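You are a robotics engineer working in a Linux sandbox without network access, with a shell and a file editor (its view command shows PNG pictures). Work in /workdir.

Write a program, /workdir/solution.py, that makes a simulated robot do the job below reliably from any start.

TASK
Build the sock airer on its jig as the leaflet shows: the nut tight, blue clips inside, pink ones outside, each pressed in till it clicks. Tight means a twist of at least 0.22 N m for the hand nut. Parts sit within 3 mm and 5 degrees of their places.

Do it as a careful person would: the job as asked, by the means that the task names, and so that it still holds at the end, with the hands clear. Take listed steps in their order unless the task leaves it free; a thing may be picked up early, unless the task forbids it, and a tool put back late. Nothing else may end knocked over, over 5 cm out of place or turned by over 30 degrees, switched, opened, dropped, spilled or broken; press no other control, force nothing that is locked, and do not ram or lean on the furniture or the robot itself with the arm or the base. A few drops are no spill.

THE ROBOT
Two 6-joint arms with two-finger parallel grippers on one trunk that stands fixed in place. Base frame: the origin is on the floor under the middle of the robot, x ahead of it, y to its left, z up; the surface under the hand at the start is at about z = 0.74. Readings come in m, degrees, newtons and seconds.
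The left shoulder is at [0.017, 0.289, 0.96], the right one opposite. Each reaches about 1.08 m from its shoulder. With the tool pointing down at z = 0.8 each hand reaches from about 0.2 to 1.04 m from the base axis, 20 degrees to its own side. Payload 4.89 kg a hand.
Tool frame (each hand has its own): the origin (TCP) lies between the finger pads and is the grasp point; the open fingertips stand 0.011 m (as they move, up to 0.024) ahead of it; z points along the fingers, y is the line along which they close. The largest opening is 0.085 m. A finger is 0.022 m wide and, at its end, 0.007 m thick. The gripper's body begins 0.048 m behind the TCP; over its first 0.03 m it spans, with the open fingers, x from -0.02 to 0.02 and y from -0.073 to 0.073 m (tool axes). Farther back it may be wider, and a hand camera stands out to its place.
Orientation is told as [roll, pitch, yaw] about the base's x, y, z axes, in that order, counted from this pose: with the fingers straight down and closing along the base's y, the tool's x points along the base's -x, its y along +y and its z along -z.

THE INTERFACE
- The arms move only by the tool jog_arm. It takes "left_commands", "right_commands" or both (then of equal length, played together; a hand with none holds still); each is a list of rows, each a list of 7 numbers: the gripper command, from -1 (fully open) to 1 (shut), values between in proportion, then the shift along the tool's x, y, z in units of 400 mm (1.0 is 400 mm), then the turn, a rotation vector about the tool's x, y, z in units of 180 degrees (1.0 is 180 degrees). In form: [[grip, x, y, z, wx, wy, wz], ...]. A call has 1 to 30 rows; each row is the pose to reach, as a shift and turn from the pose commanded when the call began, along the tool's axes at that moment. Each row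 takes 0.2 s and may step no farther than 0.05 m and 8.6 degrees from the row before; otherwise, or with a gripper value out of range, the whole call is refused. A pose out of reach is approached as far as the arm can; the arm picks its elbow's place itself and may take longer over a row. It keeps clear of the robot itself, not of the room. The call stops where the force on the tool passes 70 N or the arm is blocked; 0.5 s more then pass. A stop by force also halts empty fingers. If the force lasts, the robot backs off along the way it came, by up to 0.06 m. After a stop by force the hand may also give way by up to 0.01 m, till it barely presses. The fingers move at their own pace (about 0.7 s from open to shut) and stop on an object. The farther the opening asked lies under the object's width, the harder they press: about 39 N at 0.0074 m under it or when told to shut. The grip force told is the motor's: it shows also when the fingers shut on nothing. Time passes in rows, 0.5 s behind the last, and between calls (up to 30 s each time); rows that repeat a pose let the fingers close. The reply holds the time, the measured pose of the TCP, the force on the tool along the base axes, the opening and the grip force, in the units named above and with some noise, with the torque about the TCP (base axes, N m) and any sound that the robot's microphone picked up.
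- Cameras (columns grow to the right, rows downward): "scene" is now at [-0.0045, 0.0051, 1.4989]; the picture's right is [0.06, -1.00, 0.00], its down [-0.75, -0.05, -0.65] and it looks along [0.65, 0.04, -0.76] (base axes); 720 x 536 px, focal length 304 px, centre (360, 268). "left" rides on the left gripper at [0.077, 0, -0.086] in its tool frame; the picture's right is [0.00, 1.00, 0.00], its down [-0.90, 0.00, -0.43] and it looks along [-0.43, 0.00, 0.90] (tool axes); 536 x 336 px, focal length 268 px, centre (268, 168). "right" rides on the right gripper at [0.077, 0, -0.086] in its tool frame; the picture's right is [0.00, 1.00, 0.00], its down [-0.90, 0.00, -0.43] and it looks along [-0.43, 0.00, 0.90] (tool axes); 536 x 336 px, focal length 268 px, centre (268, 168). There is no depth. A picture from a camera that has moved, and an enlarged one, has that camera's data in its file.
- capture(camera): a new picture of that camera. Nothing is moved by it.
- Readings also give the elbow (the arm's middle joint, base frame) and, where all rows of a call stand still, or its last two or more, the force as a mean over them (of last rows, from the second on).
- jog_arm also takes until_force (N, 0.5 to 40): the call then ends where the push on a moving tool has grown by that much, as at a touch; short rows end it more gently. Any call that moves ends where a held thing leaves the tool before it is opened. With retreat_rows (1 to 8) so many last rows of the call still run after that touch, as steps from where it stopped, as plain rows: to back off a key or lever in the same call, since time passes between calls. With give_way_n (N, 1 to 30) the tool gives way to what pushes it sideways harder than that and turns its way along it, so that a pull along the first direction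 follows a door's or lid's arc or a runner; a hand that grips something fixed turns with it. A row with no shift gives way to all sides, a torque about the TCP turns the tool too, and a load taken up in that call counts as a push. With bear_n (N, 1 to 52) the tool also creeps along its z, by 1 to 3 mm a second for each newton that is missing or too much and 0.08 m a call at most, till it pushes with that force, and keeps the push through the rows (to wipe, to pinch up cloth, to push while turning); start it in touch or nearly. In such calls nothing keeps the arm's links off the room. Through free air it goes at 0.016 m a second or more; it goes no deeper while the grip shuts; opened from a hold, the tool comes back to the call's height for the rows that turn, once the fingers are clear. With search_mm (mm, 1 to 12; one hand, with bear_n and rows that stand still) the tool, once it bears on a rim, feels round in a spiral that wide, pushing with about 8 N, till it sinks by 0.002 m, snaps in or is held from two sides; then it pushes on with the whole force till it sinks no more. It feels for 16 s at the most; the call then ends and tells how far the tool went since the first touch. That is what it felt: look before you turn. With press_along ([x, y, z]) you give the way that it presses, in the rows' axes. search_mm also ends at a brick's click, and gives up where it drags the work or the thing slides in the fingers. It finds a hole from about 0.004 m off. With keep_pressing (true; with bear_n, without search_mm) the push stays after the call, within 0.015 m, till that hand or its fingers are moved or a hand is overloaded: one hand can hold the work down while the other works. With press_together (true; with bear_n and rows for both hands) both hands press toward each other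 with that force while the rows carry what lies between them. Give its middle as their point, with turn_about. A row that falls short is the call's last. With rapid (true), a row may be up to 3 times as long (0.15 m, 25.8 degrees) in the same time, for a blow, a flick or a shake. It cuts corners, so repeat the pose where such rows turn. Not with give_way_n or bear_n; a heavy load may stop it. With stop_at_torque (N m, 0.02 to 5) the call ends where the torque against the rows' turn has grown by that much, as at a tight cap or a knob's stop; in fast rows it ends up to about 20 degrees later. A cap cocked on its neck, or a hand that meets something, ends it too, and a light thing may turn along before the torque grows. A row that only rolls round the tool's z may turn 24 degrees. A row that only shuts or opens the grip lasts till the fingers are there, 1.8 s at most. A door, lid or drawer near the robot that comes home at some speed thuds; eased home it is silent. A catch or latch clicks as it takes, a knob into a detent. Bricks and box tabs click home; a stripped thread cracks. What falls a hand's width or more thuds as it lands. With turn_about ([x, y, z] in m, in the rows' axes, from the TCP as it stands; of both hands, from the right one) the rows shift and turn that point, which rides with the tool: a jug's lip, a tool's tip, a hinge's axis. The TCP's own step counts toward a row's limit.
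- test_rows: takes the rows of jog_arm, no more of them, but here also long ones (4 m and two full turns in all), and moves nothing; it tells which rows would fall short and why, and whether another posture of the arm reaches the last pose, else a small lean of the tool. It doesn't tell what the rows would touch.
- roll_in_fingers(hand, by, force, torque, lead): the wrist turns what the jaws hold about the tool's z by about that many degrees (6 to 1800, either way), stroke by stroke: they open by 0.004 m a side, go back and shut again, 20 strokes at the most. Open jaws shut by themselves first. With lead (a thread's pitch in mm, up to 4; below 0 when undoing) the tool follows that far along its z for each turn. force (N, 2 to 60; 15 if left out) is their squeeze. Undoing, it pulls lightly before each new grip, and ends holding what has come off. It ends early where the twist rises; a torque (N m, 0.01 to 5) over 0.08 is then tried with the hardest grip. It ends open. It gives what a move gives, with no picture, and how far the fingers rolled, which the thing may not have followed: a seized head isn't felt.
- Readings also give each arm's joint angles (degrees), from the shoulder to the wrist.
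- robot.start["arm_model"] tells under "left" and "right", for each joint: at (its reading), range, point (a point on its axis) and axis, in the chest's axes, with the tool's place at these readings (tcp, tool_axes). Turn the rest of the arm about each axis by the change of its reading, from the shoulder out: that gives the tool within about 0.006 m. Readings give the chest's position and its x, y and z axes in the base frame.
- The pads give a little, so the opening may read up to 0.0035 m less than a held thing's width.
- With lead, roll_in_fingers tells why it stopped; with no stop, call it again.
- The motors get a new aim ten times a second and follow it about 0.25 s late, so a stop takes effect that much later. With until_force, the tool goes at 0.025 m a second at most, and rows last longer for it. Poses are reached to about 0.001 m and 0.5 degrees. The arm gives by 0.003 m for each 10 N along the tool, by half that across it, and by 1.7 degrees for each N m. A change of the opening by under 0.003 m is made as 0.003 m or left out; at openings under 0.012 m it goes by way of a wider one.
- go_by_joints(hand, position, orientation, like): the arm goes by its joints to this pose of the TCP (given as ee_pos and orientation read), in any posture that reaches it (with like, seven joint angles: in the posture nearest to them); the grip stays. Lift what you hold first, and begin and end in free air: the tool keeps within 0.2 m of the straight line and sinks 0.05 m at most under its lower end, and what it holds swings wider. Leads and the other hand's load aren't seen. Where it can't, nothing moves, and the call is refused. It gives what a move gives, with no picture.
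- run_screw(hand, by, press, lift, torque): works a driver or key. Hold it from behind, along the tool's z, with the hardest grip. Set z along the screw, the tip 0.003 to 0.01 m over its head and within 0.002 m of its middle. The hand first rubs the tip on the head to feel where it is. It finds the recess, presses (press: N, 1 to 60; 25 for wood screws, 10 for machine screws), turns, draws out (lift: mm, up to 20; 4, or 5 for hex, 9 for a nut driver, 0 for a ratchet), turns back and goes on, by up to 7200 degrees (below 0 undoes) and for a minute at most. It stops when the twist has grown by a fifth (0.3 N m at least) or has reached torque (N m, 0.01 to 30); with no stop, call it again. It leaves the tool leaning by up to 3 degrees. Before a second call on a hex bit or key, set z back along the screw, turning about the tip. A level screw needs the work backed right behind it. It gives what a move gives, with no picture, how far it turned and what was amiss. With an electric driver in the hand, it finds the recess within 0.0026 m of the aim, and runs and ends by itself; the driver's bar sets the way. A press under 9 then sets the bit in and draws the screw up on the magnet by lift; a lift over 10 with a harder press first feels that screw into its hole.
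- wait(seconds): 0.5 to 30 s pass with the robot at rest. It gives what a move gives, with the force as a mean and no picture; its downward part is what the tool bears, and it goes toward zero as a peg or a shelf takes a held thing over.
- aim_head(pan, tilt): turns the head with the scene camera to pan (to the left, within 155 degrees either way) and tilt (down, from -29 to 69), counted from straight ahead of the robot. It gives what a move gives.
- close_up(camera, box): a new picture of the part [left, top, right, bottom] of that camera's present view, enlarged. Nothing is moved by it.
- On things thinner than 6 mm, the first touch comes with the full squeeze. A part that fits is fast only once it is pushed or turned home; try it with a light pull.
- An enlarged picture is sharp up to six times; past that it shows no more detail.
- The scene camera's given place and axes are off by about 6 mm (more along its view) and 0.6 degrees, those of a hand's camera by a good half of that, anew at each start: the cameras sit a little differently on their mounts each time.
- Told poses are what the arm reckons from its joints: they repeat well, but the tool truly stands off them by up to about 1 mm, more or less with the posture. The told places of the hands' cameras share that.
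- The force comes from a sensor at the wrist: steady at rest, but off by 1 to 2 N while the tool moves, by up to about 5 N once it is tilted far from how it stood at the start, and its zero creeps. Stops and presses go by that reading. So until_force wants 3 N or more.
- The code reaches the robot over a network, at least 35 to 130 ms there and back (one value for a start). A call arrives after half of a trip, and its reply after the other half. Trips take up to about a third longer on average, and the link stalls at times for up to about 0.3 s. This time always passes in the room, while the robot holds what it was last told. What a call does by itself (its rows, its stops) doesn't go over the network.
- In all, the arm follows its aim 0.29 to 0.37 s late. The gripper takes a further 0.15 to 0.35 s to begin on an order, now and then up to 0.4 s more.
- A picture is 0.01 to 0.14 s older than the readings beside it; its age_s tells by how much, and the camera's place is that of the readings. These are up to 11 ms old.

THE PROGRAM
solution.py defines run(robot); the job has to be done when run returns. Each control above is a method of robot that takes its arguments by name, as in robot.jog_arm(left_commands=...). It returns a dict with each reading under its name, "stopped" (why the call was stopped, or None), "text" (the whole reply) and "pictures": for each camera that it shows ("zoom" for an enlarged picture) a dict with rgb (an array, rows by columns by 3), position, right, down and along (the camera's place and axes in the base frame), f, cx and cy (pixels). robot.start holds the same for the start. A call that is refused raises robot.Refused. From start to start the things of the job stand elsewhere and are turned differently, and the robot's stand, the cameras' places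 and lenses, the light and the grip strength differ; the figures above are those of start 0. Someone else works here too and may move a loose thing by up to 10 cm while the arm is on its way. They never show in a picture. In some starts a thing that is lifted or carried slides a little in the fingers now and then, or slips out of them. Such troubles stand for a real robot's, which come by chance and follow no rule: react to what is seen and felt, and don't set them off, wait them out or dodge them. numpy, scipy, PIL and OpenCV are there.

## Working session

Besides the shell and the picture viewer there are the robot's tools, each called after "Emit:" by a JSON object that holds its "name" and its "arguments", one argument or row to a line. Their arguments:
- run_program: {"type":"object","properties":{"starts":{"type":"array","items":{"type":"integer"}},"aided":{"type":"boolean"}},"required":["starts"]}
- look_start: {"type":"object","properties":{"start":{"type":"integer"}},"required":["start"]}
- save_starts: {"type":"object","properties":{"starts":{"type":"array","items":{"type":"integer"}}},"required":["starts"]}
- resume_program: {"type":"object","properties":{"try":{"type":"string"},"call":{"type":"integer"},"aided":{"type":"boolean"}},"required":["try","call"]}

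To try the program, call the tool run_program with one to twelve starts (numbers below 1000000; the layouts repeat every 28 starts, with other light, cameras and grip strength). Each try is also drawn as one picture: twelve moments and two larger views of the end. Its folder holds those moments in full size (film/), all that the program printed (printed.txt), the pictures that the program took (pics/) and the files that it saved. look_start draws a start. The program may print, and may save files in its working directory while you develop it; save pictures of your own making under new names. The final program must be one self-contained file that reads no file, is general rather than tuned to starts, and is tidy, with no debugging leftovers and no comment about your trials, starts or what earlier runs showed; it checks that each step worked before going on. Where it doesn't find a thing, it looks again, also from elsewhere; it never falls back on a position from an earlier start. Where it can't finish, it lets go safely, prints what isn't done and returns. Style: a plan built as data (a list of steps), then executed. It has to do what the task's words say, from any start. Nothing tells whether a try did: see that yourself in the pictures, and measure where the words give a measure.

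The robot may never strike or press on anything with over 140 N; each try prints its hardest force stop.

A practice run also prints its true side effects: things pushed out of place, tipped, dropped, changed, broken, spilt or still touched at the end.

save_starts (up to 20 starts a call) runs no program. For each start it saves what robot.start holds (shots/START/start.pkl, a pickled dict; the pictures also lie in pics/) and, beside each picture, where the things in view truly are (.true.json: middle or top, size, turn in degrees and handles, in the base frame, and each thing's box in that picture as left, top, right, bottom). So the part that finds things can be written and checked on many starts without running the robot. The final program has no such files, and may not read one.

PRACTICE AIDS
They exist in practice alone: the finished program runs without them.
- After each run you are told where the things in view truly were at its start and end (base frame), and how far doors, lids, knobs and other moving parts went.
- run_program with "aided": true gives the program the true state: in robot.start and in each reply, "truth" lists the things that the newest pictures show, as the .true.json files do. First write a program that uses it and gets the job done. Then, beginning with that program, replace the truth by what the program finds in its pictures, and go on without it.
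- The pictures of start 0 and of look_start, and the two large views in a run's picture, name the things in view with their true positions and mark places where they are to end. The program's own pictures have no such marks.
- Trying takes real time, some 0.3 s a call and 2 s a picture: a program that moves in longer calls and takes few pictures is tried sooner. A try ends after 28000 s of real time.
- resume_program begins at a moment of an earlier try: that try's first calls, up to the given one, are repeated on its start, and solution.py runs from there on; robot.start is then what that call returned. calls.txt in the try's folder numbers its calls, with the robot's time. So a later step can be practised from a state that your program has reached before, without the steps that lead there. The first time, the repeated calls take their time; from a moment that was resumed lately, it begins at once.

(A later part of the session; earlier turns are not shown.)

```bash
cd /workdir && ls && wc -l src/*.py && cat dev/build.sh && cat src/10_geometry.py
```

```text
__pycache__
dev
pics
runs
shots
solution.py
src
start0
tmp
  253 src/10_geometry.py
  253 src/20_vision.py
  197 src/30_hand.py
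  235 src/40_bench.py
  177 src/50_parts.py
  350 src/60_handling.py
  147 src/70_steps.py
   54 src/80_plan.py
 1666 total
#!/bin/sh
# build.sh [try-file] : development build
cd /workdir && cat src/*.py $1 dev/debug.py > solution.py && python -m py_compile solution.py && python -m pyflakes solution.py 2>/dev/null | head
"""Builds the sock airer on its jig: six arms, the hand nut, six blue and six pink clips.

Each hand camera is calibrated on the hub. Parts are found by colour and measured by fitting
their edges: where they lie, in the fingers, and once more where they were put.
Poses are 4 x 4 matrices, lengths are in metres and angles in degrees.
"""
import contextlib
import copy
import itertools
from collections import namedtuple

import cv2
import numpy as np
from scipy import ndimage
from scipy.optimize import least_squares
from scipy.spatial.transform import Rotation

MM = 0.001
UP = np.array([0.0, 0.0, 1.0])


class Trouble(Exception):
    """Something did not go as planned; the step may be tried again."""


class NoWay(Trouble):
    """A hand cannot get to a place; nothing has moved."""


# ---------------------------------------------------------------- poses

def pose(position=(0, 0, 0), axes=np.eye(3)):
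    T = np.eye(4)
    T[:3, :3], T[:3, 3] = axes, position
    return T


def turn(axes, degrees):
    return pose(axes=Rotation.from_euler(axes, degrees, degrees=True).as_matrix())


def shift(x=0.0, y=0.0, z=0.0):
    return pose((x, y, z))


def raised(T, height):
    return shift(z=height) @ T


def inv(T):
    return pose(-T[:3, :3].T @ T[:3, 3], T[:3, :3].T)


def apply(T, points):
    return np.asarray(points) @ T[:3, :3].T + T[:3, 3]


def nudge(v):
    """The pose for three shifts and a rotation vector."""
    return pose(v[:3], cv2.Rodrigues(np.radians(np.asarray(v[3:6], float)))[0])


def twist(T):
    """The inverse of nudge."""
    return np.r_[T[:3, 3], Rotation.from_matrix(T[:3, :3]).as_rotvec(degrees=True)]


def apart(A, B):
    """The distance and the angle between two poses."""
    cosine = (np.trace(A[:3, :3].T @ B[:3, :3]) - 1) / 2
    return np.linalg.norm(A[:3, 3] - B[:3, 3]), np.degrees(np.arccos(np.clip(cosine, -1, 1)))


def unit(v):
    return v / np.maximum(np.linalg.norm(v, axis=-1, keepdims=True), 1e-12)


def tilt_of(T):
    return np.degrees(np.arccos(np.clip(T[2, 2], -1, 1)))


def bearing(v):
    return np.degrees(np.arctan2(v[1], v[0]))


def levelled(T):
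    return pose(T[:3, 3]) @ turn("z", bearing(T[:3, 0]))


# ---------------------------------------------------------------- shapes

def polygon(radius, sides, x=0.0):
    angles = np.arange(sides) * 2 * np.pi / sides
    return np.c_[x + radius * np.cos(angles), radius * np.sin(angles)]


def rectangle(x0, x1, y0, y1):
    return np.array([(x0, y0), (x1, y0), (x1, y1), (x0, y1)], float)


def prism(outline, low, high, frame=np.eye(4)):
    """The planes of a convex solid, sides first. The outline runs anticlockwise, in mm."""
    corners = np.asarray(outline) * MM
    out = unit(np.roll(corners, -1, 0) - corners)[:, ::-1] * (1, -1)
    sides = np.c_[out, np.zeros(len(out)), -(out * corners).sum(1)]
    return np.vstack([sides, (0, 0, 1, -high * MM), (0, 0, -1, low * MM)]) @ inv(frame)


def edge(a, b, face, wall, depth, spacing, frame=np.eye(4)):
    """Samples of a straight edge given in mm: point, direction, both normals, the wall's depth.

    An edge is used where it is an outline, or where its wall shows some pixels wide.
    """
    a, b = np.array(a, float), np.array(b, float)
    count = max(1, int(np.linalg.norm(b - a) / spacing))
    points = apply(frame, np.linspace(a, b, count + 2)[1:-1] * MM)
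    vectors = unit(np.array([b - a, face, wall], float)) @ frame[:3, :3].T
    return np.c_[points, np.tile(np.r_[vectors.ravel(), depth * MM], (count, 1))]


def rim(outline, z, depth, spacing, frame=np.eye(4)):
    """The edges round a face that looks up; a hole's outline runs clockwise."""
    return np.vstack([edge((*a, z), (*b, z), UP, (b[1] - a[1], a[0] - b[0], 0), depth, spacing, frame)
                      for a, b in zip(outline, np.roll(outline, -1, 0))])


def hidden(points, eye, solids, inset=0.0):
    """Which points a solid hides from the eye."""
    result = np.zeros(len(points), bool)
    for planes in solids:
        start = points @ planes[:, :3].T + planes[:, 3] + inset
        rate = (eye - points) @ planes[:, :3].T + 1e-15
        crossing = -start / rate
        enter = np.where(rate < 0, crossing, 0).max(1).clip(0)
        result |= enter < np.where(rate > 0, crossing, 1).min(1).clip(None, 1)
    return result


def clearance(balls, solids):
    """The least gap between balls (centre, radius) and solids."""
    least = np.inf
    middle = balls[:, :3].mean(0)
    size = (np.linalg.norm(balls[:, :3] - middle, axis=1) + balls[:, 3]).max()
    for planes in solids:
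        if (planes[:, :3] @ middle + planes[:, 3]).max() - size > least:
            continue
        outside = balls[:, :3] @ planes[:, :3].T + planes[:, 3]
        side, cap = outside[:, :-2].max(1), outside[:, -2:].max(1)
        gap = np.where((side > 0) & (cap > 0), np.hypot(side, cap), np.maximum(side, cap))
        least = min(least, (gap - balls[:, 3]).min())
    return least


def balls_at(T, balls):
    return np.c_[apply(T, balls[:, :3]), balls[:, 3]]


class Shape:
    """A rigid thing: edges to look for, solids that hide and obstruct, and balls that fill it."""

    def __init__(self, name, edges, solids, balls=(), key=(0, 0, 0), handle=(0, 0, 0), grips=(0,), lean=0,
                 symmetry=360):
        self.name, self.edges, self.solids = name, np.vstack(edges), solids
        self.points = self.edges[::3, :3]
        self.balls = np.array(balls, float).reshape(-1, 4) * MM
        self.key = np.array(key) * MM        # the point that has to meet its seat
        self.handle = np.array(handle) * MM  # the size of the block, just under its origin, by which it is held
        self.width = self.handle[1]          # between the fingers while it is built in
        self.grips = np.array(grips) * MM    # where along the handle it may be taken, the best first
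        self.lean = lean                     # how far the tool may lean while it is built in
        self.symmetry = symmetry             # the least turn that leaves it the same

    def solids_at(self, T, margin=0.0):
        back = inv(T)
        return [planes @ back - (0, 0, 0, margin) for planes in self.solids]


DEEP = 1e6
OVER = turn("x", 180)
SIDES_UP = [np.eye(4), turn("y", 90), turn("y", -90), turn("x", 90), turn("x", -90), OVER]

# The jig with the hub. Origin: on the hub's axis, at the level where the arms lie; x through a pin.
JIG_HEIGHT, PIN_RADIUS, PIN_HEIGHT, STUD_HEIGHT = 78 * MM, 26 * MM, 11 * MM, 26.3 * MM
WEDGE = np.array([(22.22, -2.32), (40.35, -13.13), (40.35, 13.13), (22.22, 2.32)])
SLOTS = [turn("z", 60 * k) for k in range(6)]
JIG = Shape(
    "jig",
    [rim(WEDGE, 9, DEEP, 2.5, slot @ turn("z", 30)) for slot in SLOTS]
    + [rim(polygon(3.07, 10, 26), 10.25, DEEP, 9, slot) for slot in SLOTS]
    + [rim(polygon(68.05, 80)[::-1], 0, 6, 9)],
    [prism(WEDGE, 0, 9, slot @ turn("z", 30)) for slot in SLOTS]
    + [prism(polygon(4.5, 8), 0, 26.3), prism(polygon(145, 24), -6, 0)]
    + [prism(polygon(155, 24), -27, -6), prism(polygon(135, 24), -78, -27)])

# An arm. Origin: the middle of its ribbed face; x from the pin's hole toward the outer end.
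ARM_HEIGHT = 12 * MM
PIN_HOLE, CLIP_HOLES = -55 * MM, {"blue": -3 * MM, "pink": 51 * MM}
ARM_FACES = (np.eye(4), shift(z=-ARM_HEIGHT) @ OVER)
ARM_RIBS = (rectangle(-35, -15, -3, 3), rectangle(9, 39, -3, 3))
ARM = Shape(
    "arm",
    [rim(rectangle(-63, 63, -8, 8), 0, 12, 2.5, face) for face in ARM_FACES]
    + [rim(polygon(radius, 20, x)[::-1], 0, DEEP, 9, face)
       for face in ARM_FACES for x, radius in ((-55, 3.47), (-3, 2.92), (51, 2.92))],
    [prism(rectangle(-63, 63, -8, 8), -12, 0)] + [prism(rib, 0, 2.5) for rib in ARM_RIBS],
    [(x, y, -6, 6.5) for x in range(-57, 58, 19) for y in (-3, 3)],
    key=(-55, 0, -12), handle=(126, 16, 12), grips=(-8, 8, -22, 24, 40, -40, 56, -56), lean=30)
RIBS = Shape("ribs", [rim(rib, 2.5, DEEP, 2.5) for rib in ARM_RIBS], ARM.solids)

# The hand nut, taken as round. Origin: the middle of the knob's top.
NUT_HEIGHT, NUT_PITCH = 24 * MM, 1.25
NUT = Shape(
    "nut",
    [rim(polygon(16.75, 48), 0, 20, 9), rim(polygon(4.24, 30)[::-1], 0, DEEP, 9),
     rim(polygon(38.1, 60), -20, 4, 9), rim(polygon(38.1, 60), 24, 4, 9, OVER)],
    [prism(polygon(16.9, 16), -20, 0), prism(polygon(38.1, 20), -24, -20)],
    [(x, y, -22, 3) for x, y in polygon(36, 16)] + [(0, 0, -11, 13)],
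    key=(0, 0, -24), handle=(33.5, 33.5, 19.5), symmetry=30)

# A clip. Origin: the middle of its jaws' end; the stud points along -z, y is across its flat sides.
CLIP_HEIGHT, CLIP_STUD = 55 * MM, 8 * MM
CLIP_SIDES = [turn("z", yaw) @ turn("x", 90) for yaw in (0, 180)]
CLIP_JAWS = np.array([(6.7, -22), (5.6, -4.5), (3.6, 0), (-3.6, 0), (-5.6, -4.5), (-6.7, -22)])
CLIP_LEGS = np.array([(10.6, -47), (6.7, -22), (-6.7, -22), (-10.6, -47)])


def clip_edges(side):
    """The edges of one half of a clip."""
    profile = [(10.6, -47), (6.7, -22), (5.6, -4.5), (3.6, 0)]
    long = [edge((*a, z), (*b, z), (0, 0, z), (b[1] - a[1], a[0] - b[0], 0), 0, 1.0, side)
            for a, b in zip(profile, profile[1:]) for z in (-6, 6)]
    corners = [((10.6, -47), (25, 3.9, 0), (0, -1, 0)), ((3.6, 0), (0, 1, 0), (4.5, 2, 0)), ((0.55, 0), (0, 1, 0), (-1, 0, 0))]
    return np.vstack(long + [edge((*at, -5), (*at, 5), face, wall, 0, 0.6, side) for at, face, wall in corners])


CLIP = Shape(
    "clip",
    [clip_edges(side) for side in CLIP_SIDES],
    [prism(CLIP_JAWS, -6, 6, CLIP_SIDES[0]), prism(CLIP_LEGS, -6, 6, CLIP_SIDES[0]),
     prism(polygon(6.5, 12), -55, -51), prism(polygon(2.5, 8), -63, -47)],
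    [(0, 0, -7, 8), (0, 0, -23, 9), (0, 0, -41, 12), (0, 0, -53, 7), (0, 0, -60, 3)],
    key=(0, 0, -63), handle=(13.4, 12, 23), lean=36, symmetry=180)

# The board in which the clips stand. Origin: the middle of its top.
BOARD_HEIGHT = 15 * MM
BOARD = Shape("board", [rim(rectangle(-72, 72, -90, 90), 0, 15, 4)], [prism(rectangle(-72, 72, -90, 90), -15, 0)])
BOARD_SEATS = np.array([shift(x * MM, y * MM, CLIP_HEIGHT) for x in (-52, 0, 52) for y in (-69, -23, 23, 69)])

# The leaflet, a tent of card, with a margin. Origin: the middle of its lower edge; it leans toward x.
LEAFLET = Shape("leaflet", [rim(rectangle(0, 305, -215, 215), 0, 0, 25, shift(z=0.005) @ turn("y", -60))],
                [prism([(-12, 0), (250, 0), (165, 280), (145, 280)], -225, 225, turn("x", 90))])
```

```bash
cd /workdir && cat src/20_vision.py src/30_hand.py
```

```text
# ---------------------------------------------------------------- pictures

COLOURS = {  # tests on log(red / green) and log(blue / green), with the table's grey at zero
    "green": lambda a, b: (a < -0.22) & (b < 0.02 + 0.2 * a),
    "blue": lambda a, b: (a < -0.25) & (b > 0.17),
    "pink": lambda a, b: (a > 0.28) & (b > -0.13),
    "yellow": lambda a, b: (a > -0.05) & (b < -0.42 - 1.2 * np.maximum(a, 0.1)),
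    "wood": lambda a, b: (a > 0.1) & (b < -0.2) & (b > -0.42 - 1.2 * a),
    None: lambda a, b: np.ones(a.shape, bool),
}


def chroma(rgb):
    logs = np.log(rgb + 4.0)
    return np.stack([logs[..., 0] - logs[..., 1], logs[..., 2] - logs[..., 1]], -1)


def grey_of(picture):
    """The camera's colour cast, from the greyish middle of a picture."""
    rgb = cv2.blur(picture["rgb"].astype(np.float32), (5, 5))
    rgb = rgb[len(rgb) // 8:len(rgb) * 2 // 3]
    tint = chroma(rgb)
    return np.median(tint[(rgb.min(2) > 30) & (np.abs(tint).max(2) < 0.3)], 0)


def lookup(image, pixels):
    pixels = pixels.astype(np.float32)
    return cv2.remap(image, pixels[..., 0], pixels[..., 1], cv2.INTER_LINEAR)


class View:
    """A picture, the pose of its camera and the solids that may stand in its way."""

    def __init__(self, picture, grey, camera=None, blockers=()):
        axes = np.array([picture["right"], picture["down"], picture["along"]]).T
        self.told = pose(picture["position"], Rotation.from_matrix(axes).as_matrix())
        self.camera = self.told if camera is None else camera
        self.f, self.centre = picture["f"], np.array([picture["cx"], picture["cy"]]) - 0.5
        self.image = cv2.GaussianBlur(picture["rgb"].astype(np.float32), (0, 0), 0.8)
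        self.grey, self.blockers = grey, list(blockers)

    def behind(self, solids):
        """The same view with more in its way."""
        view = copy.copy(self)
        view.blockers = self.blockers + solids
        return view

    def project(self, points, camera=None):
        local = apply(inv(self.camera if camera is None else camera), points)
        return self.centre + self.f * local[..., :2] / np.maximum(local[..., 2:], 1e-3)

    def on_level(self, pixels, z):
        """Where the rays through these pixels meet the level z."""
        rays = np.c_[(pixels - self.centre) / self.f, np.ones(len(pixels))] @ self.camera[:3, :3].T
        return self.camera[:3, 3] + rays * (z - self.camera[2, 3]) / np.minimum(rays[:, 2:], -1e-3)

    def within(self, pixels, margin=5):
        return ((pixels > margin) & (pixels < np.array(self.image.shape[1::-1]) - margin - 1)).all(-1)

    def scale(self, points):
        """Pixels to the metre at these points."""
        return self.f / np.maximum(apply(inv(self.camera), points)[..., 2], 1e-3)

    def has_colour(self, rgb, colour):
        tint = chroma(rgb) - self.grey
        return COLOURS[colour](tint[..., 0], tint[..., 1]) & (rgb.max(-1) > 18)

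    def mask(self, colour):
        return self.has_colour(self.image, colour).astype(np.float32)

    def shows(self, points):
        return self.within(self.project(points)) & ~hidden(points, self.camera[:3, 3], self.blockers)

    def edges(self, shape, T):
        """The shape's edge samples that this view shows: points, directions, ways out, creases."""
        E, eye = shape.edges, apply(inv(T), self.camera[:3, 3])
        sight = unit(eye - E[:, :3])
        face, wall = (E[:, 6:9] * sight).sum(1), (E[:, 9:12] * sight).sum(1)
        world = apply(T, E[:, :3])
        wide = wall * E[:, 12] * self.scale(world) > 4
        keep = np.where(wall > 0, wide | (face <= 0) & (E[:, 12] == 0), face > 0)
        keep &= self.shows(world) & ~hidden(E[:, :3], eye, shape.solids, 0.3 * MM)
        out = np.where(face[:, None] > 0, E[:, 9:12], E[:, 6:9])
        crease = (face > 0) & (wall > 0) & (E[:, 6:9] @ T[2, :3] > 0.7)
        return E[keep, :3], E[keep, 3:6], out[keep], crease[keep]

    def normals(self, T, points, along, out):
        """Pixels and outward picture normals of edge samples, for one pose or for a stack of them."""
        pixels, ahead, beyond = (self.project(p @ T[..., :3, :3].swapaxes(-1, -2) + T[..., None, :3, 3])
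                                 for p in (points, points + along * 1e-4, points + out * 1e-4))
        normals = unit(ahead - pixels)[..., ::-1] * (1, -1)
        return pixels, normals * np.sign(((beyond - pixels) * normals).sum(-1, keepdims=True))

    def best_of(self, shape, colour, poses, slack):
        """Of many like poses, the one whose edges lie within slack of the strongest contrasts."""
        unblocked, poses, scores = copy.copy(self), np.asarray(poses), []
        unblocked.blockers = []
        points, along, out, _ = unblocked.edges(shape, poses[len(poses) // 2])
        if len(points) < 8:
            return poses[len(poses) // 2]
        reach = max(2.0, slack * self.scale(poses[0][:3, 3]))
        for first in range(0, len(poses), 500):
            pixels, normals = self.normals(poses[first:first + 500], points, along, out)
            inner, outer = (lookup(self.image, pixels + normals * side) for side in (-reach, reach))
            contrast = np.linalg.norm(inner - outer, axis=2) / (np.linalg.norm(inner, axis=2) + 20)
            scores += list((contrast.clip(0, 0.3) * self.has_colour(inner, colour) * self.within(pixels, reach)).sum(1))
        return poses[np.argmax(scores)]

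    def match(self, shape, colour, T, slack):
        """Picture edges near the shape's: model points, pixels, normals, and how many were sought."""
        points, along, out, crease = self.edges(shape, T)
        if not len(points):
            return points, np.zeros((0, 2)), np.zeros((0, 2)), 0
        pixels, normals = self.normals(T, points, along, out)
        reach = max(3, int(slack * self.scale(apply(T, points)).mean()))
        steps = np.arange(-reach - 3, reach + 4)
        line = pixels[:, None] + normals[:, None] * steps[:, None]
        beside = normals[:, None, ::-1] * (1, -1)
        profile = np.mean([lookup(self.image, line + beside * k) for k in (-1.5, 0, 1.5)], 0)
        change = profile[:, 3:-1] - profile[:, 1:-3]
        slope = np.linalg.norm(change, axis=2)
        before, peak, after = slope[:, :-2], slope[:, 1:-1], slope[:, 2:]
        valid = (peak > before) & (peak >= after) & (peak > 5) & self.within(line[:, 3:-3], 3)
        valid &= self.has_colour(profile[:, :-6], colour) & ~(crease[:, None] & (change[:, 1:-1].sum(2) > 0))
        score = valid * peak * np.exp(-(steps[3:-3] / reach) ** 2)
        found = np.flatnonzero(score.max(1) > 0)
        at = found, score.argmax(1)[found]
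        offset = steps[3:-3][at[1]] + 0.5 * (before[at] - after[at]) / (before[at] - 2 * peak[at] + after[at])
        return points[found], pixels[found] + normals[found] * offset[:, None], normals[found], len(points)

    def misses(self, matches, T, camera=None):
        """How far, in pixels, matched edges lie from those of the shape at T."""
        points, pixels, normals, _ = matches
        return ((self.project(apply(T, points), camera) - pixels) * normals).sum(1)

    def plan(self, colour, z):
        """The colour's mask laid on the level z, as a map of the table."""
        grid = np.dstack([*MAP, np.full(MAP[0].shape, z)])
        plan = lookup(self.mask(colour), self.project(grid).clip(-9, 9999))
        plan[plan > 0] *= self.shows(grid[plan > 0])
        return plan


CELL = 2 * MM
MAP = np.meshgrid(np.arange(0.2, 1.3, CELL), np.arange(-0.8, 0.9, CELL))


def on_map(cells):
    return np.array([MAP[0][0, 0], MAP[1][0, 0]]) + np.asarray(cells) * CELL


def softened(misses, soft):
    """Residuals whose squares make a Cauchy loss, so that stray edges count little."""
    return np.sign(misses) * soft * np.sqrt(np.log1p((misses / soft) ** 2))


def fit(views, shape, colour, T, play, slack=2.5 * MM, anchor=None):
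    """The pose near T that fits the views, and the share of its edges that were seen.

    play tells how far each of the six coordinates may be expected to lie from the anchor, in mm and degrees.
    """
    anchor = T if anchor is None else anchor
    play = np.asarray(play) * (MM, MM, MM, 1, 1, 1)
    x = twist(inv(anchor) @ T) / play
    scale = np.mean([view.scale(T[:3, 3]) for view in views])

    def misses(v):
        moved = anchor @ nudge(v * play)
        return np.concatenate([view.misses(found, moved) for view, found in zip(views, matches)])

    for share in (1, 0.7, 0.4, 0.25, 0.15, 0.1):
        matches = [view.match(shape, colour, T, slack * share) for view in views]
        if len(misses(x)) < 12:
            return T, 0.0
        soft = max(0.7, 0.3 * slack * share * scale)
        x = least_squares(lambda v: np.r_[softened(misses(v), soft), v], x, method="lm", max_nfev=60).x
        T = anchor @ nudge(x * play)
    return T, (np.abs(misses(x)) < max(1.2, 0.25 * MM * scale)).sum() / sum(found[3] for found in matches)


def play_on(normal, slide, swing, stiff=0.01):
    """The play of a thing that can slide and swing on a plane; normal is in the thing's axes."""
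    across = np.arange(3) == np.abs(normal).argmax()
    return np.r_[np.where(across, stiff, slide), np.where(across, swing, stiff)]


def spread(T, xs=(0,), ys=(0,), zs=(0,), pitches=(0,), yaws=(0,)):
    """A grid of poses round T, in mm and degrees along its own axes."""
    grid = np.array(list(itertools.product(xs, ys, zs, (0,), pitches, yaws)), float)
    poses = np.tile(np.eye(4), (len(grid), 1, 1))
    poses[:, :3, 3], poses[:, :3, :3] = grid[:, :3] * MM, Rotation.from_rotvec(grid[:, 3:], degrees=True).as_matrix()
    return T @ poses


def span(reach, step):
    return np.arange(-reach, reach + step / 2, step)


def spot_jig(view, z):
    """The middle of the wooden disc with the pale hub in it, or None."""
    radius = np.hypot(*np.meshgrid(span(0.15, CELL), span(0.15, CELL)))
    ring, hub = (radius > 0.048) & (radius < 0.13), radius < 0.04
    score = cv2.filter2D(view.plan("wood", z), -1, (ring / ring.sum() - hub / hub.sum()).astype(np.float32))
    _, best, _, cell = cv2.minMaxLoc(score)
    return np.r_[on_map(cell), z] if best > 0.45 else None


def spot_leaflet(view, places, yaws, slack):
    """Of these places and turns, the pose at which the leaflet's outline is lighter inside than outside, or None."""
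    paper = np.log(cv2.morphologyEx(view.image.mean(2), cv2.MORPH_CLOSE, np.ones((7, 7))) + 5)
    found, best = None, 0.6
    for yaw in yaws:
        outline, out = (apply(turn("z", yaw), LEAFLET.edges[:, k:k + 3]) for k in (0, 9))
        inner, outer = (lookup(paper, view.project(places[:, None] + outline + out * side)) for side in (-slack, slack))
        score = ((inner - outer) / 0.15).clip(-1, 1).mean(1)
        if score.max() > best:
            found, best = pose(places[score.argmax()]) @ turn("z", yaw), score.max()
    return found


def spot_blotches(plan):
    """The places at which a map holds something of a part's size, the largest first."""
    solid = cv2.morphologyEx((plan > 0.5).astype(np.uint8), cv2.MORPH_OPEN, np.ones((3, 3)))
    _, _, stats, middles = cv2.connectedComponentsWithStats(solid)
    areas = stats[:, cv2.CC_STAT_AREA]
    return [on_map(middles[k]) for k in np.argsort(-areas)[:10] if 20 < areas[k] < 4000]


def spot_patches(plan, length, width, least=0.5):
    """The places (x, y, yaw) at which a map holds patches of this size."""
    rows, columns = np.nonzero(plan > 0.5)
    if len(rows) * CELL ** 2 < least * length * width:
        return []
    half = int((np.hypot(length, width) / 2 + 0.012) / CELL)
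    corner = np.maximum((columns.min() - half, rows.min() - half), 0)
    plan = plan[corner[1]:rows.max() + half, corner[0]:columns.max() + half].copy()
    grid = np.dstack(np.meshgrid(span(half, 1), span(half, 1))) * CELL
    yaws, kernels, found = np.arange(0, 180, 5), [], []
    for yaw in yaws:
        outside = (np.abs(grid @ turn("z", yaw)[:2, :2]) - (length / 2, width / 2)).max(2)
        inside, round_it = outside < 0, (outside > 0.003) & (outside < 0.012)
        kernels.append((inside / inside.sum() - 0.6 * round_it / round_it.sum()).astype(np.float32))
    while len(found) < 12:
        scores = np.array([cv2.filter2D(plan, -1, kernel, borderType=cv2.BORDER_CONSTANT) for kernel in kernels])
        k, row, column = np.unravel_index(scores.argmax(), scores.shape)
        if scores.max() < least:
            break
        found.append((*on_map(corner + (column, row)), yaws[k]))
        box = cv2.boxPoints(((float(column), float(row)), (length / CELL + 4, width / CELL + 4), float(yaws[k])))
        cv2.fillConvexPoly(plan, box.round().astype(np.int32), 0)
    return found


# ---------------------------------------------------------------- the robot

DOWNWARD = turn("y", 180)
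CAMERA_MOUNT = pose((0.077, 0, -0.086)) @ turn("y", -25.49) @ turn("z", 90)
GAZE = np.array([-0.225, 0, 0.974])  # a line of sight, in the tool's axes, that is clear of the fingers
FULL_OPENING, FINGERTIP = 0.085, 0.0245
ROLL_LIMIT = 171
POSE_STEP, TURN_STEP = 1 * MM, 0.5   # the arm takes its aim in these steps


class Hand:
    """One arm with its gripper and camera."""

    def __init__(self, robot, name):
        self.robot, self.name, self.reading = robot, name, robot.start
        self.opening, self.heard = FULL_OPENING, ""
        self.load = self.hold = None  # the part in the fingers, and its pose in the tool's axes
        self.mount, self.grey = CAMERA_MOUNT, grey_of(robot.start["pictures"][name])
        self.field = View(robot.start["pictures"][name], self.grey)
        model = robot.start["arm_model"][name]
        point, axis, tcp = np.array(model["point"]), np.array(model["axis"]), np.array(model["tcp"])
        self.shoulder = point[0] + robot.start["chest position"]
        self.upper_arm = np.linalg.norm(np.cross(point[3] - point[1], axis[1]))
        self.forearm = np.linalg.norm(np.cross(point[4] - point[3], axis[1]))
        self.tool_length = abs((tcp - point[5]) @ axis[6])
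        self.wrist_length = abs((tcp - point[5]) @ axis[5])
        self.offset = (point[5] - point[0]) @ axis[1]
        self.rest = pose((0.36, 0.6 * np.sign(self.shoulder[1]), 1.08)) @ DOWNWARD

    def read(self, what):
        return self.reading[f"{self.name}_{what}"]

    @property
    def pose(self):
        return pose(self.read("ee_pos")) @ turn("xyz", self.read("orientation")) @ DOWNWARD

    @property
    def width(self):
        return self.read("grip_width")

    @property
    def load_pose(self):
        return self.pose @ self.hold

    # Kinematics

    def wrist(self, position, pointing):
        """The wrist's two centres, the axis between them and the normal of the arm's plane."""
        outer = position - self.tool_length * pointing
        x, y, _ = outer - self.shoulder
        heading = np.arctan2(y, x) - np.arcsin(np.clip(self.offset / np.hypot(x, y), -1, 1))
        normal = np.array([-np.sin(heading), np.cos(heading), 0])
        axis = unit(np.cross(pointing, normal))
        return outer, outer - self.wrist_length * axis, axis, normal

    def roll(self, T):
        axis = self.wrist(T[:3, 3], T[:3, 2])[2]
        return np.degrees(np.arctan2(-T[:3, 1] @ axis, -T[:3, 0] @ axis))

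    def posed(self, position, pointing, roll):
        axis = self.wrist(position, pointing)[2]
        return pose(position, np.c_[-axis, np.cross(axis, pointing), pointing]) @ nudge((0, 0, 0, 0, 0, -roll))

    def spare_reach(self, T):
        _, inner, _, normal = self.wrist(T[:3, 3], T[:3, 2])
        length = np.linalg.norm(inner - self.offset * normal - self.shoulder)
        return min(self.upper_arm + self.forearm - 8 * MM - length, length - 0.2)

    def reaches(self, T, spare=0.0):
        return self.spare_reach(T) >= spare and abs(self.roll(T)) < ROLL_LIMIT - 500 * spare

    def body(self, T, width):
        """Balls that fill the fingers, the gripper, its camera and the wrist."""
        half = width / MM / 2
        side = [(x, half + 3.5, 18.5, 6) for x in (-5, 5)] + [(x, half + 7, z, 7.5) for x in (-5, 5) for z in (10, -4)]
        side += [(0, half + 17, -27, 15), (0, half + 26, -44, 16), (0, 0.4 * half + 44, -68, 19), (0, 25, -92, 22)]
        middle = [(0, 0, -70, 23), (83, 0, -99, 21), (55, 0, -114, 14), (-43, 0, -101, 26)]
        middle += [(0, 0, z, 45) for z in (-128, -165, -205)]
        balls = np.array(side + [(x, -y, z, r) for x, y, z, r in side] + middle) * MM
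        outer, inner, _, normal = self.wrist(T[:3, 3], T[:3, 2])
        joints = [outer, inner] + [inner - k * self.offset * normal for k in (0.5, 1, 1.3)]
        joints += [joints[3] + k * (self.shoulder - joints[3]) for k in (0.12, 0.24)]
        return np.vstack([balls_at(T, balls), np.c_[joints, np.full(len(joints), 0.065)]])

    def line(self, start, goal, step):
        """Poses from start to goal, with the wrist rolling the way that its range allows."""
        rolls = self.roll(start), self.roll(goal)
        count = max(1, int(np.ceil(apart(start, goal)[0] / step)), int(abs(rolls[1] - rolls[0]) / 8))
        while True:
            path = [self.posed(start[:3, 3] * (1 - k) + goal[:3, 3] * k, unit(start[:3, 2] * (1 - k) + goal[:3, 2] * k),
                               rolls[0] * (1 - k) + rolls[1] * k) for k in np.linspace(0, 1, count + 1)]
            widest = max(apart(a, b)[1] for a, b in zip(path, path[1:]))
            if widest < 7.8 or count > 200:
                return path[1:]
            count = int(count * widest / 7.8) + 1

    # Motion

    def order(self, control, **arguments):
        """Calls one of the robot's controls and notes what was heard; returns why it stopped early, or None."""
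        try:
            self.reading = control(**arguments)
        except self.robot.Refused as refusal:
            raise Trouble(f"the robot refused an order: {refusal}")
        self.heard += "".join(line for line in self.reading["text"].splitlines() if line.startswith("heard"))
        return self.reading["stopped"]

    def play(self, path, **options):
        """Runs through the poses; returns why the arm stopped early, or None."""
        grip = float(np.clip(1 - 2 * self.opening / FULL_OPENING, -1, 1))
        for first in range(0, len(path), 30):
            here = inv(self.pose)
            rows = [[grip, *(twist(here @ T) / (0.4, 0.4, 0.4, 180, 180, 180)).tolist()] for T in path[first:first + 30]]
            if self.order(self.robot.jog_arm, **{f"{self.name}_commands": rows}, **options):
                return self.reading["stopped"]
        return None

    def follow(self, path):
        stopped = self.play(path)
        distance, angle = apart(self.pose, path[-1])
        if stopped or distance > 0.012 or angle > 3:
            raise Trouble(f"the {self.name} hand did not get where it was sent: {stopped}")

    def move(self, goal, step=0.02):
        if not self.reaches(goal, -4 * MM):
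            raise Trouble(f"a pose is out of the {self.name} hand's reach")
        self.follow(self.line(self.pose, goal, step))

    def settle(self, goal, key=(0, 0, 0)):
        """Brings the key point (in the tool's axes) as near to its place as the arm's steps allow."""
        target = apply(goal, key)
        for _ in range(4):
            here = self.pose
            nearest = np.round(twist(goal @ inv(here))[3:] / TURN_STEP)
            options = []
            for extra in itertools.product((0, -1, 1), repeat=3):
                T = pose(here[:3, 3], nudge(np.r_[0, 0, 0, (nearest + extra) * TURN_STEP])[:3, :3] @ here[:3, :3])
                options.append(pose(np.round((target - apply(T, key)) / POSE_STEP) * POSE_STEP) @ T)

            def cost(T):
                return np.linalg.norm((apply(T, key) - target) * (1, 1, 0.3)) + 0.5 * MM * apart(T, goal)[1] ** 2

            best = min(options, key=cost)
            if cost(here) < cost(best) + 0.2 * MM:
                return
            self.move(best)

    def feel(self, way, force, step=2 * MM):
        """Shifts the tool until it meets this force; returns whether it did."""
        count = max(1, int(np.ceil(np.linalg.norm(way) / step)))
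        path = [pose(np.asarray(way) * k) @ self.pose for k in np.linspace(0, 1, min(count, 30) + 1)[1:]]
        return self.play(path, until_force=force) is not None

    def grip(self, opening):
        if opening != self.opening:
            self.opening = opening
            self.play([self.pose] * 2)

    def pause(self):
        self.order(self.robot.wait, seconds=0.5)

    # Sight

    def blockers(self, T):
        """Solids for the fingers and the palm."""
        half = self.width / MM / 2
        tip = 25.5 - 13 * (half / 42.5) ** 3
        solids = [prism(rectangle(-21, 21, -70, 70), -90, -47, T)]
        for side in (T, T @ turn("z", 180)):
            solids += [prism(rectangle(-12, 12, half + 0.6, half + 15), -20, tip, side),
                       prism(rectangle(-17, 17, min(half + 0.6, 20), half + 45), -50, tip - 39, side)]
        return solids

    def outlook(self, T):
        """A view that tells what the camera would have in sight from this pose of the tool."""
        view = self.field.behind(self.blockers(T))
        view.camera = T @ self.mount
        return view

    def snap(self, points=None, margin=0.008):
        """A new view from the hand's camera, enlarged to these points if any are given."""
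        whole = self.outlook(self.pose)
        size = np.array(whole.image.shape[1::-1], float)
        zoom = 1.0
        if points is not None:
            pixels, room = whole.project(points), margin * whole.scale(points)[:, None]
            low, high = (pixels - room).min(0).clip(0, size), (pixels + room).max(0).clip(0, size)
            zoom = min(6.0, (size / np.maximum(high - low, 1)).min())
        if zoom < 1.1:
            picture = self.robot.capture(camera=self.name)["pictures"][self.name]
        else:
            corner = ((low + high - size / zoom) / 2).clip(0, size - size / zoom)
            box = np.r_[corner, corner + size / zoom].tolist()
            picture = self.robot.close_up(camera=self.name, box=box)["pictures"]["zoom"]
        return View(picture, self.grey, whole.camera, whole.blockers)
```

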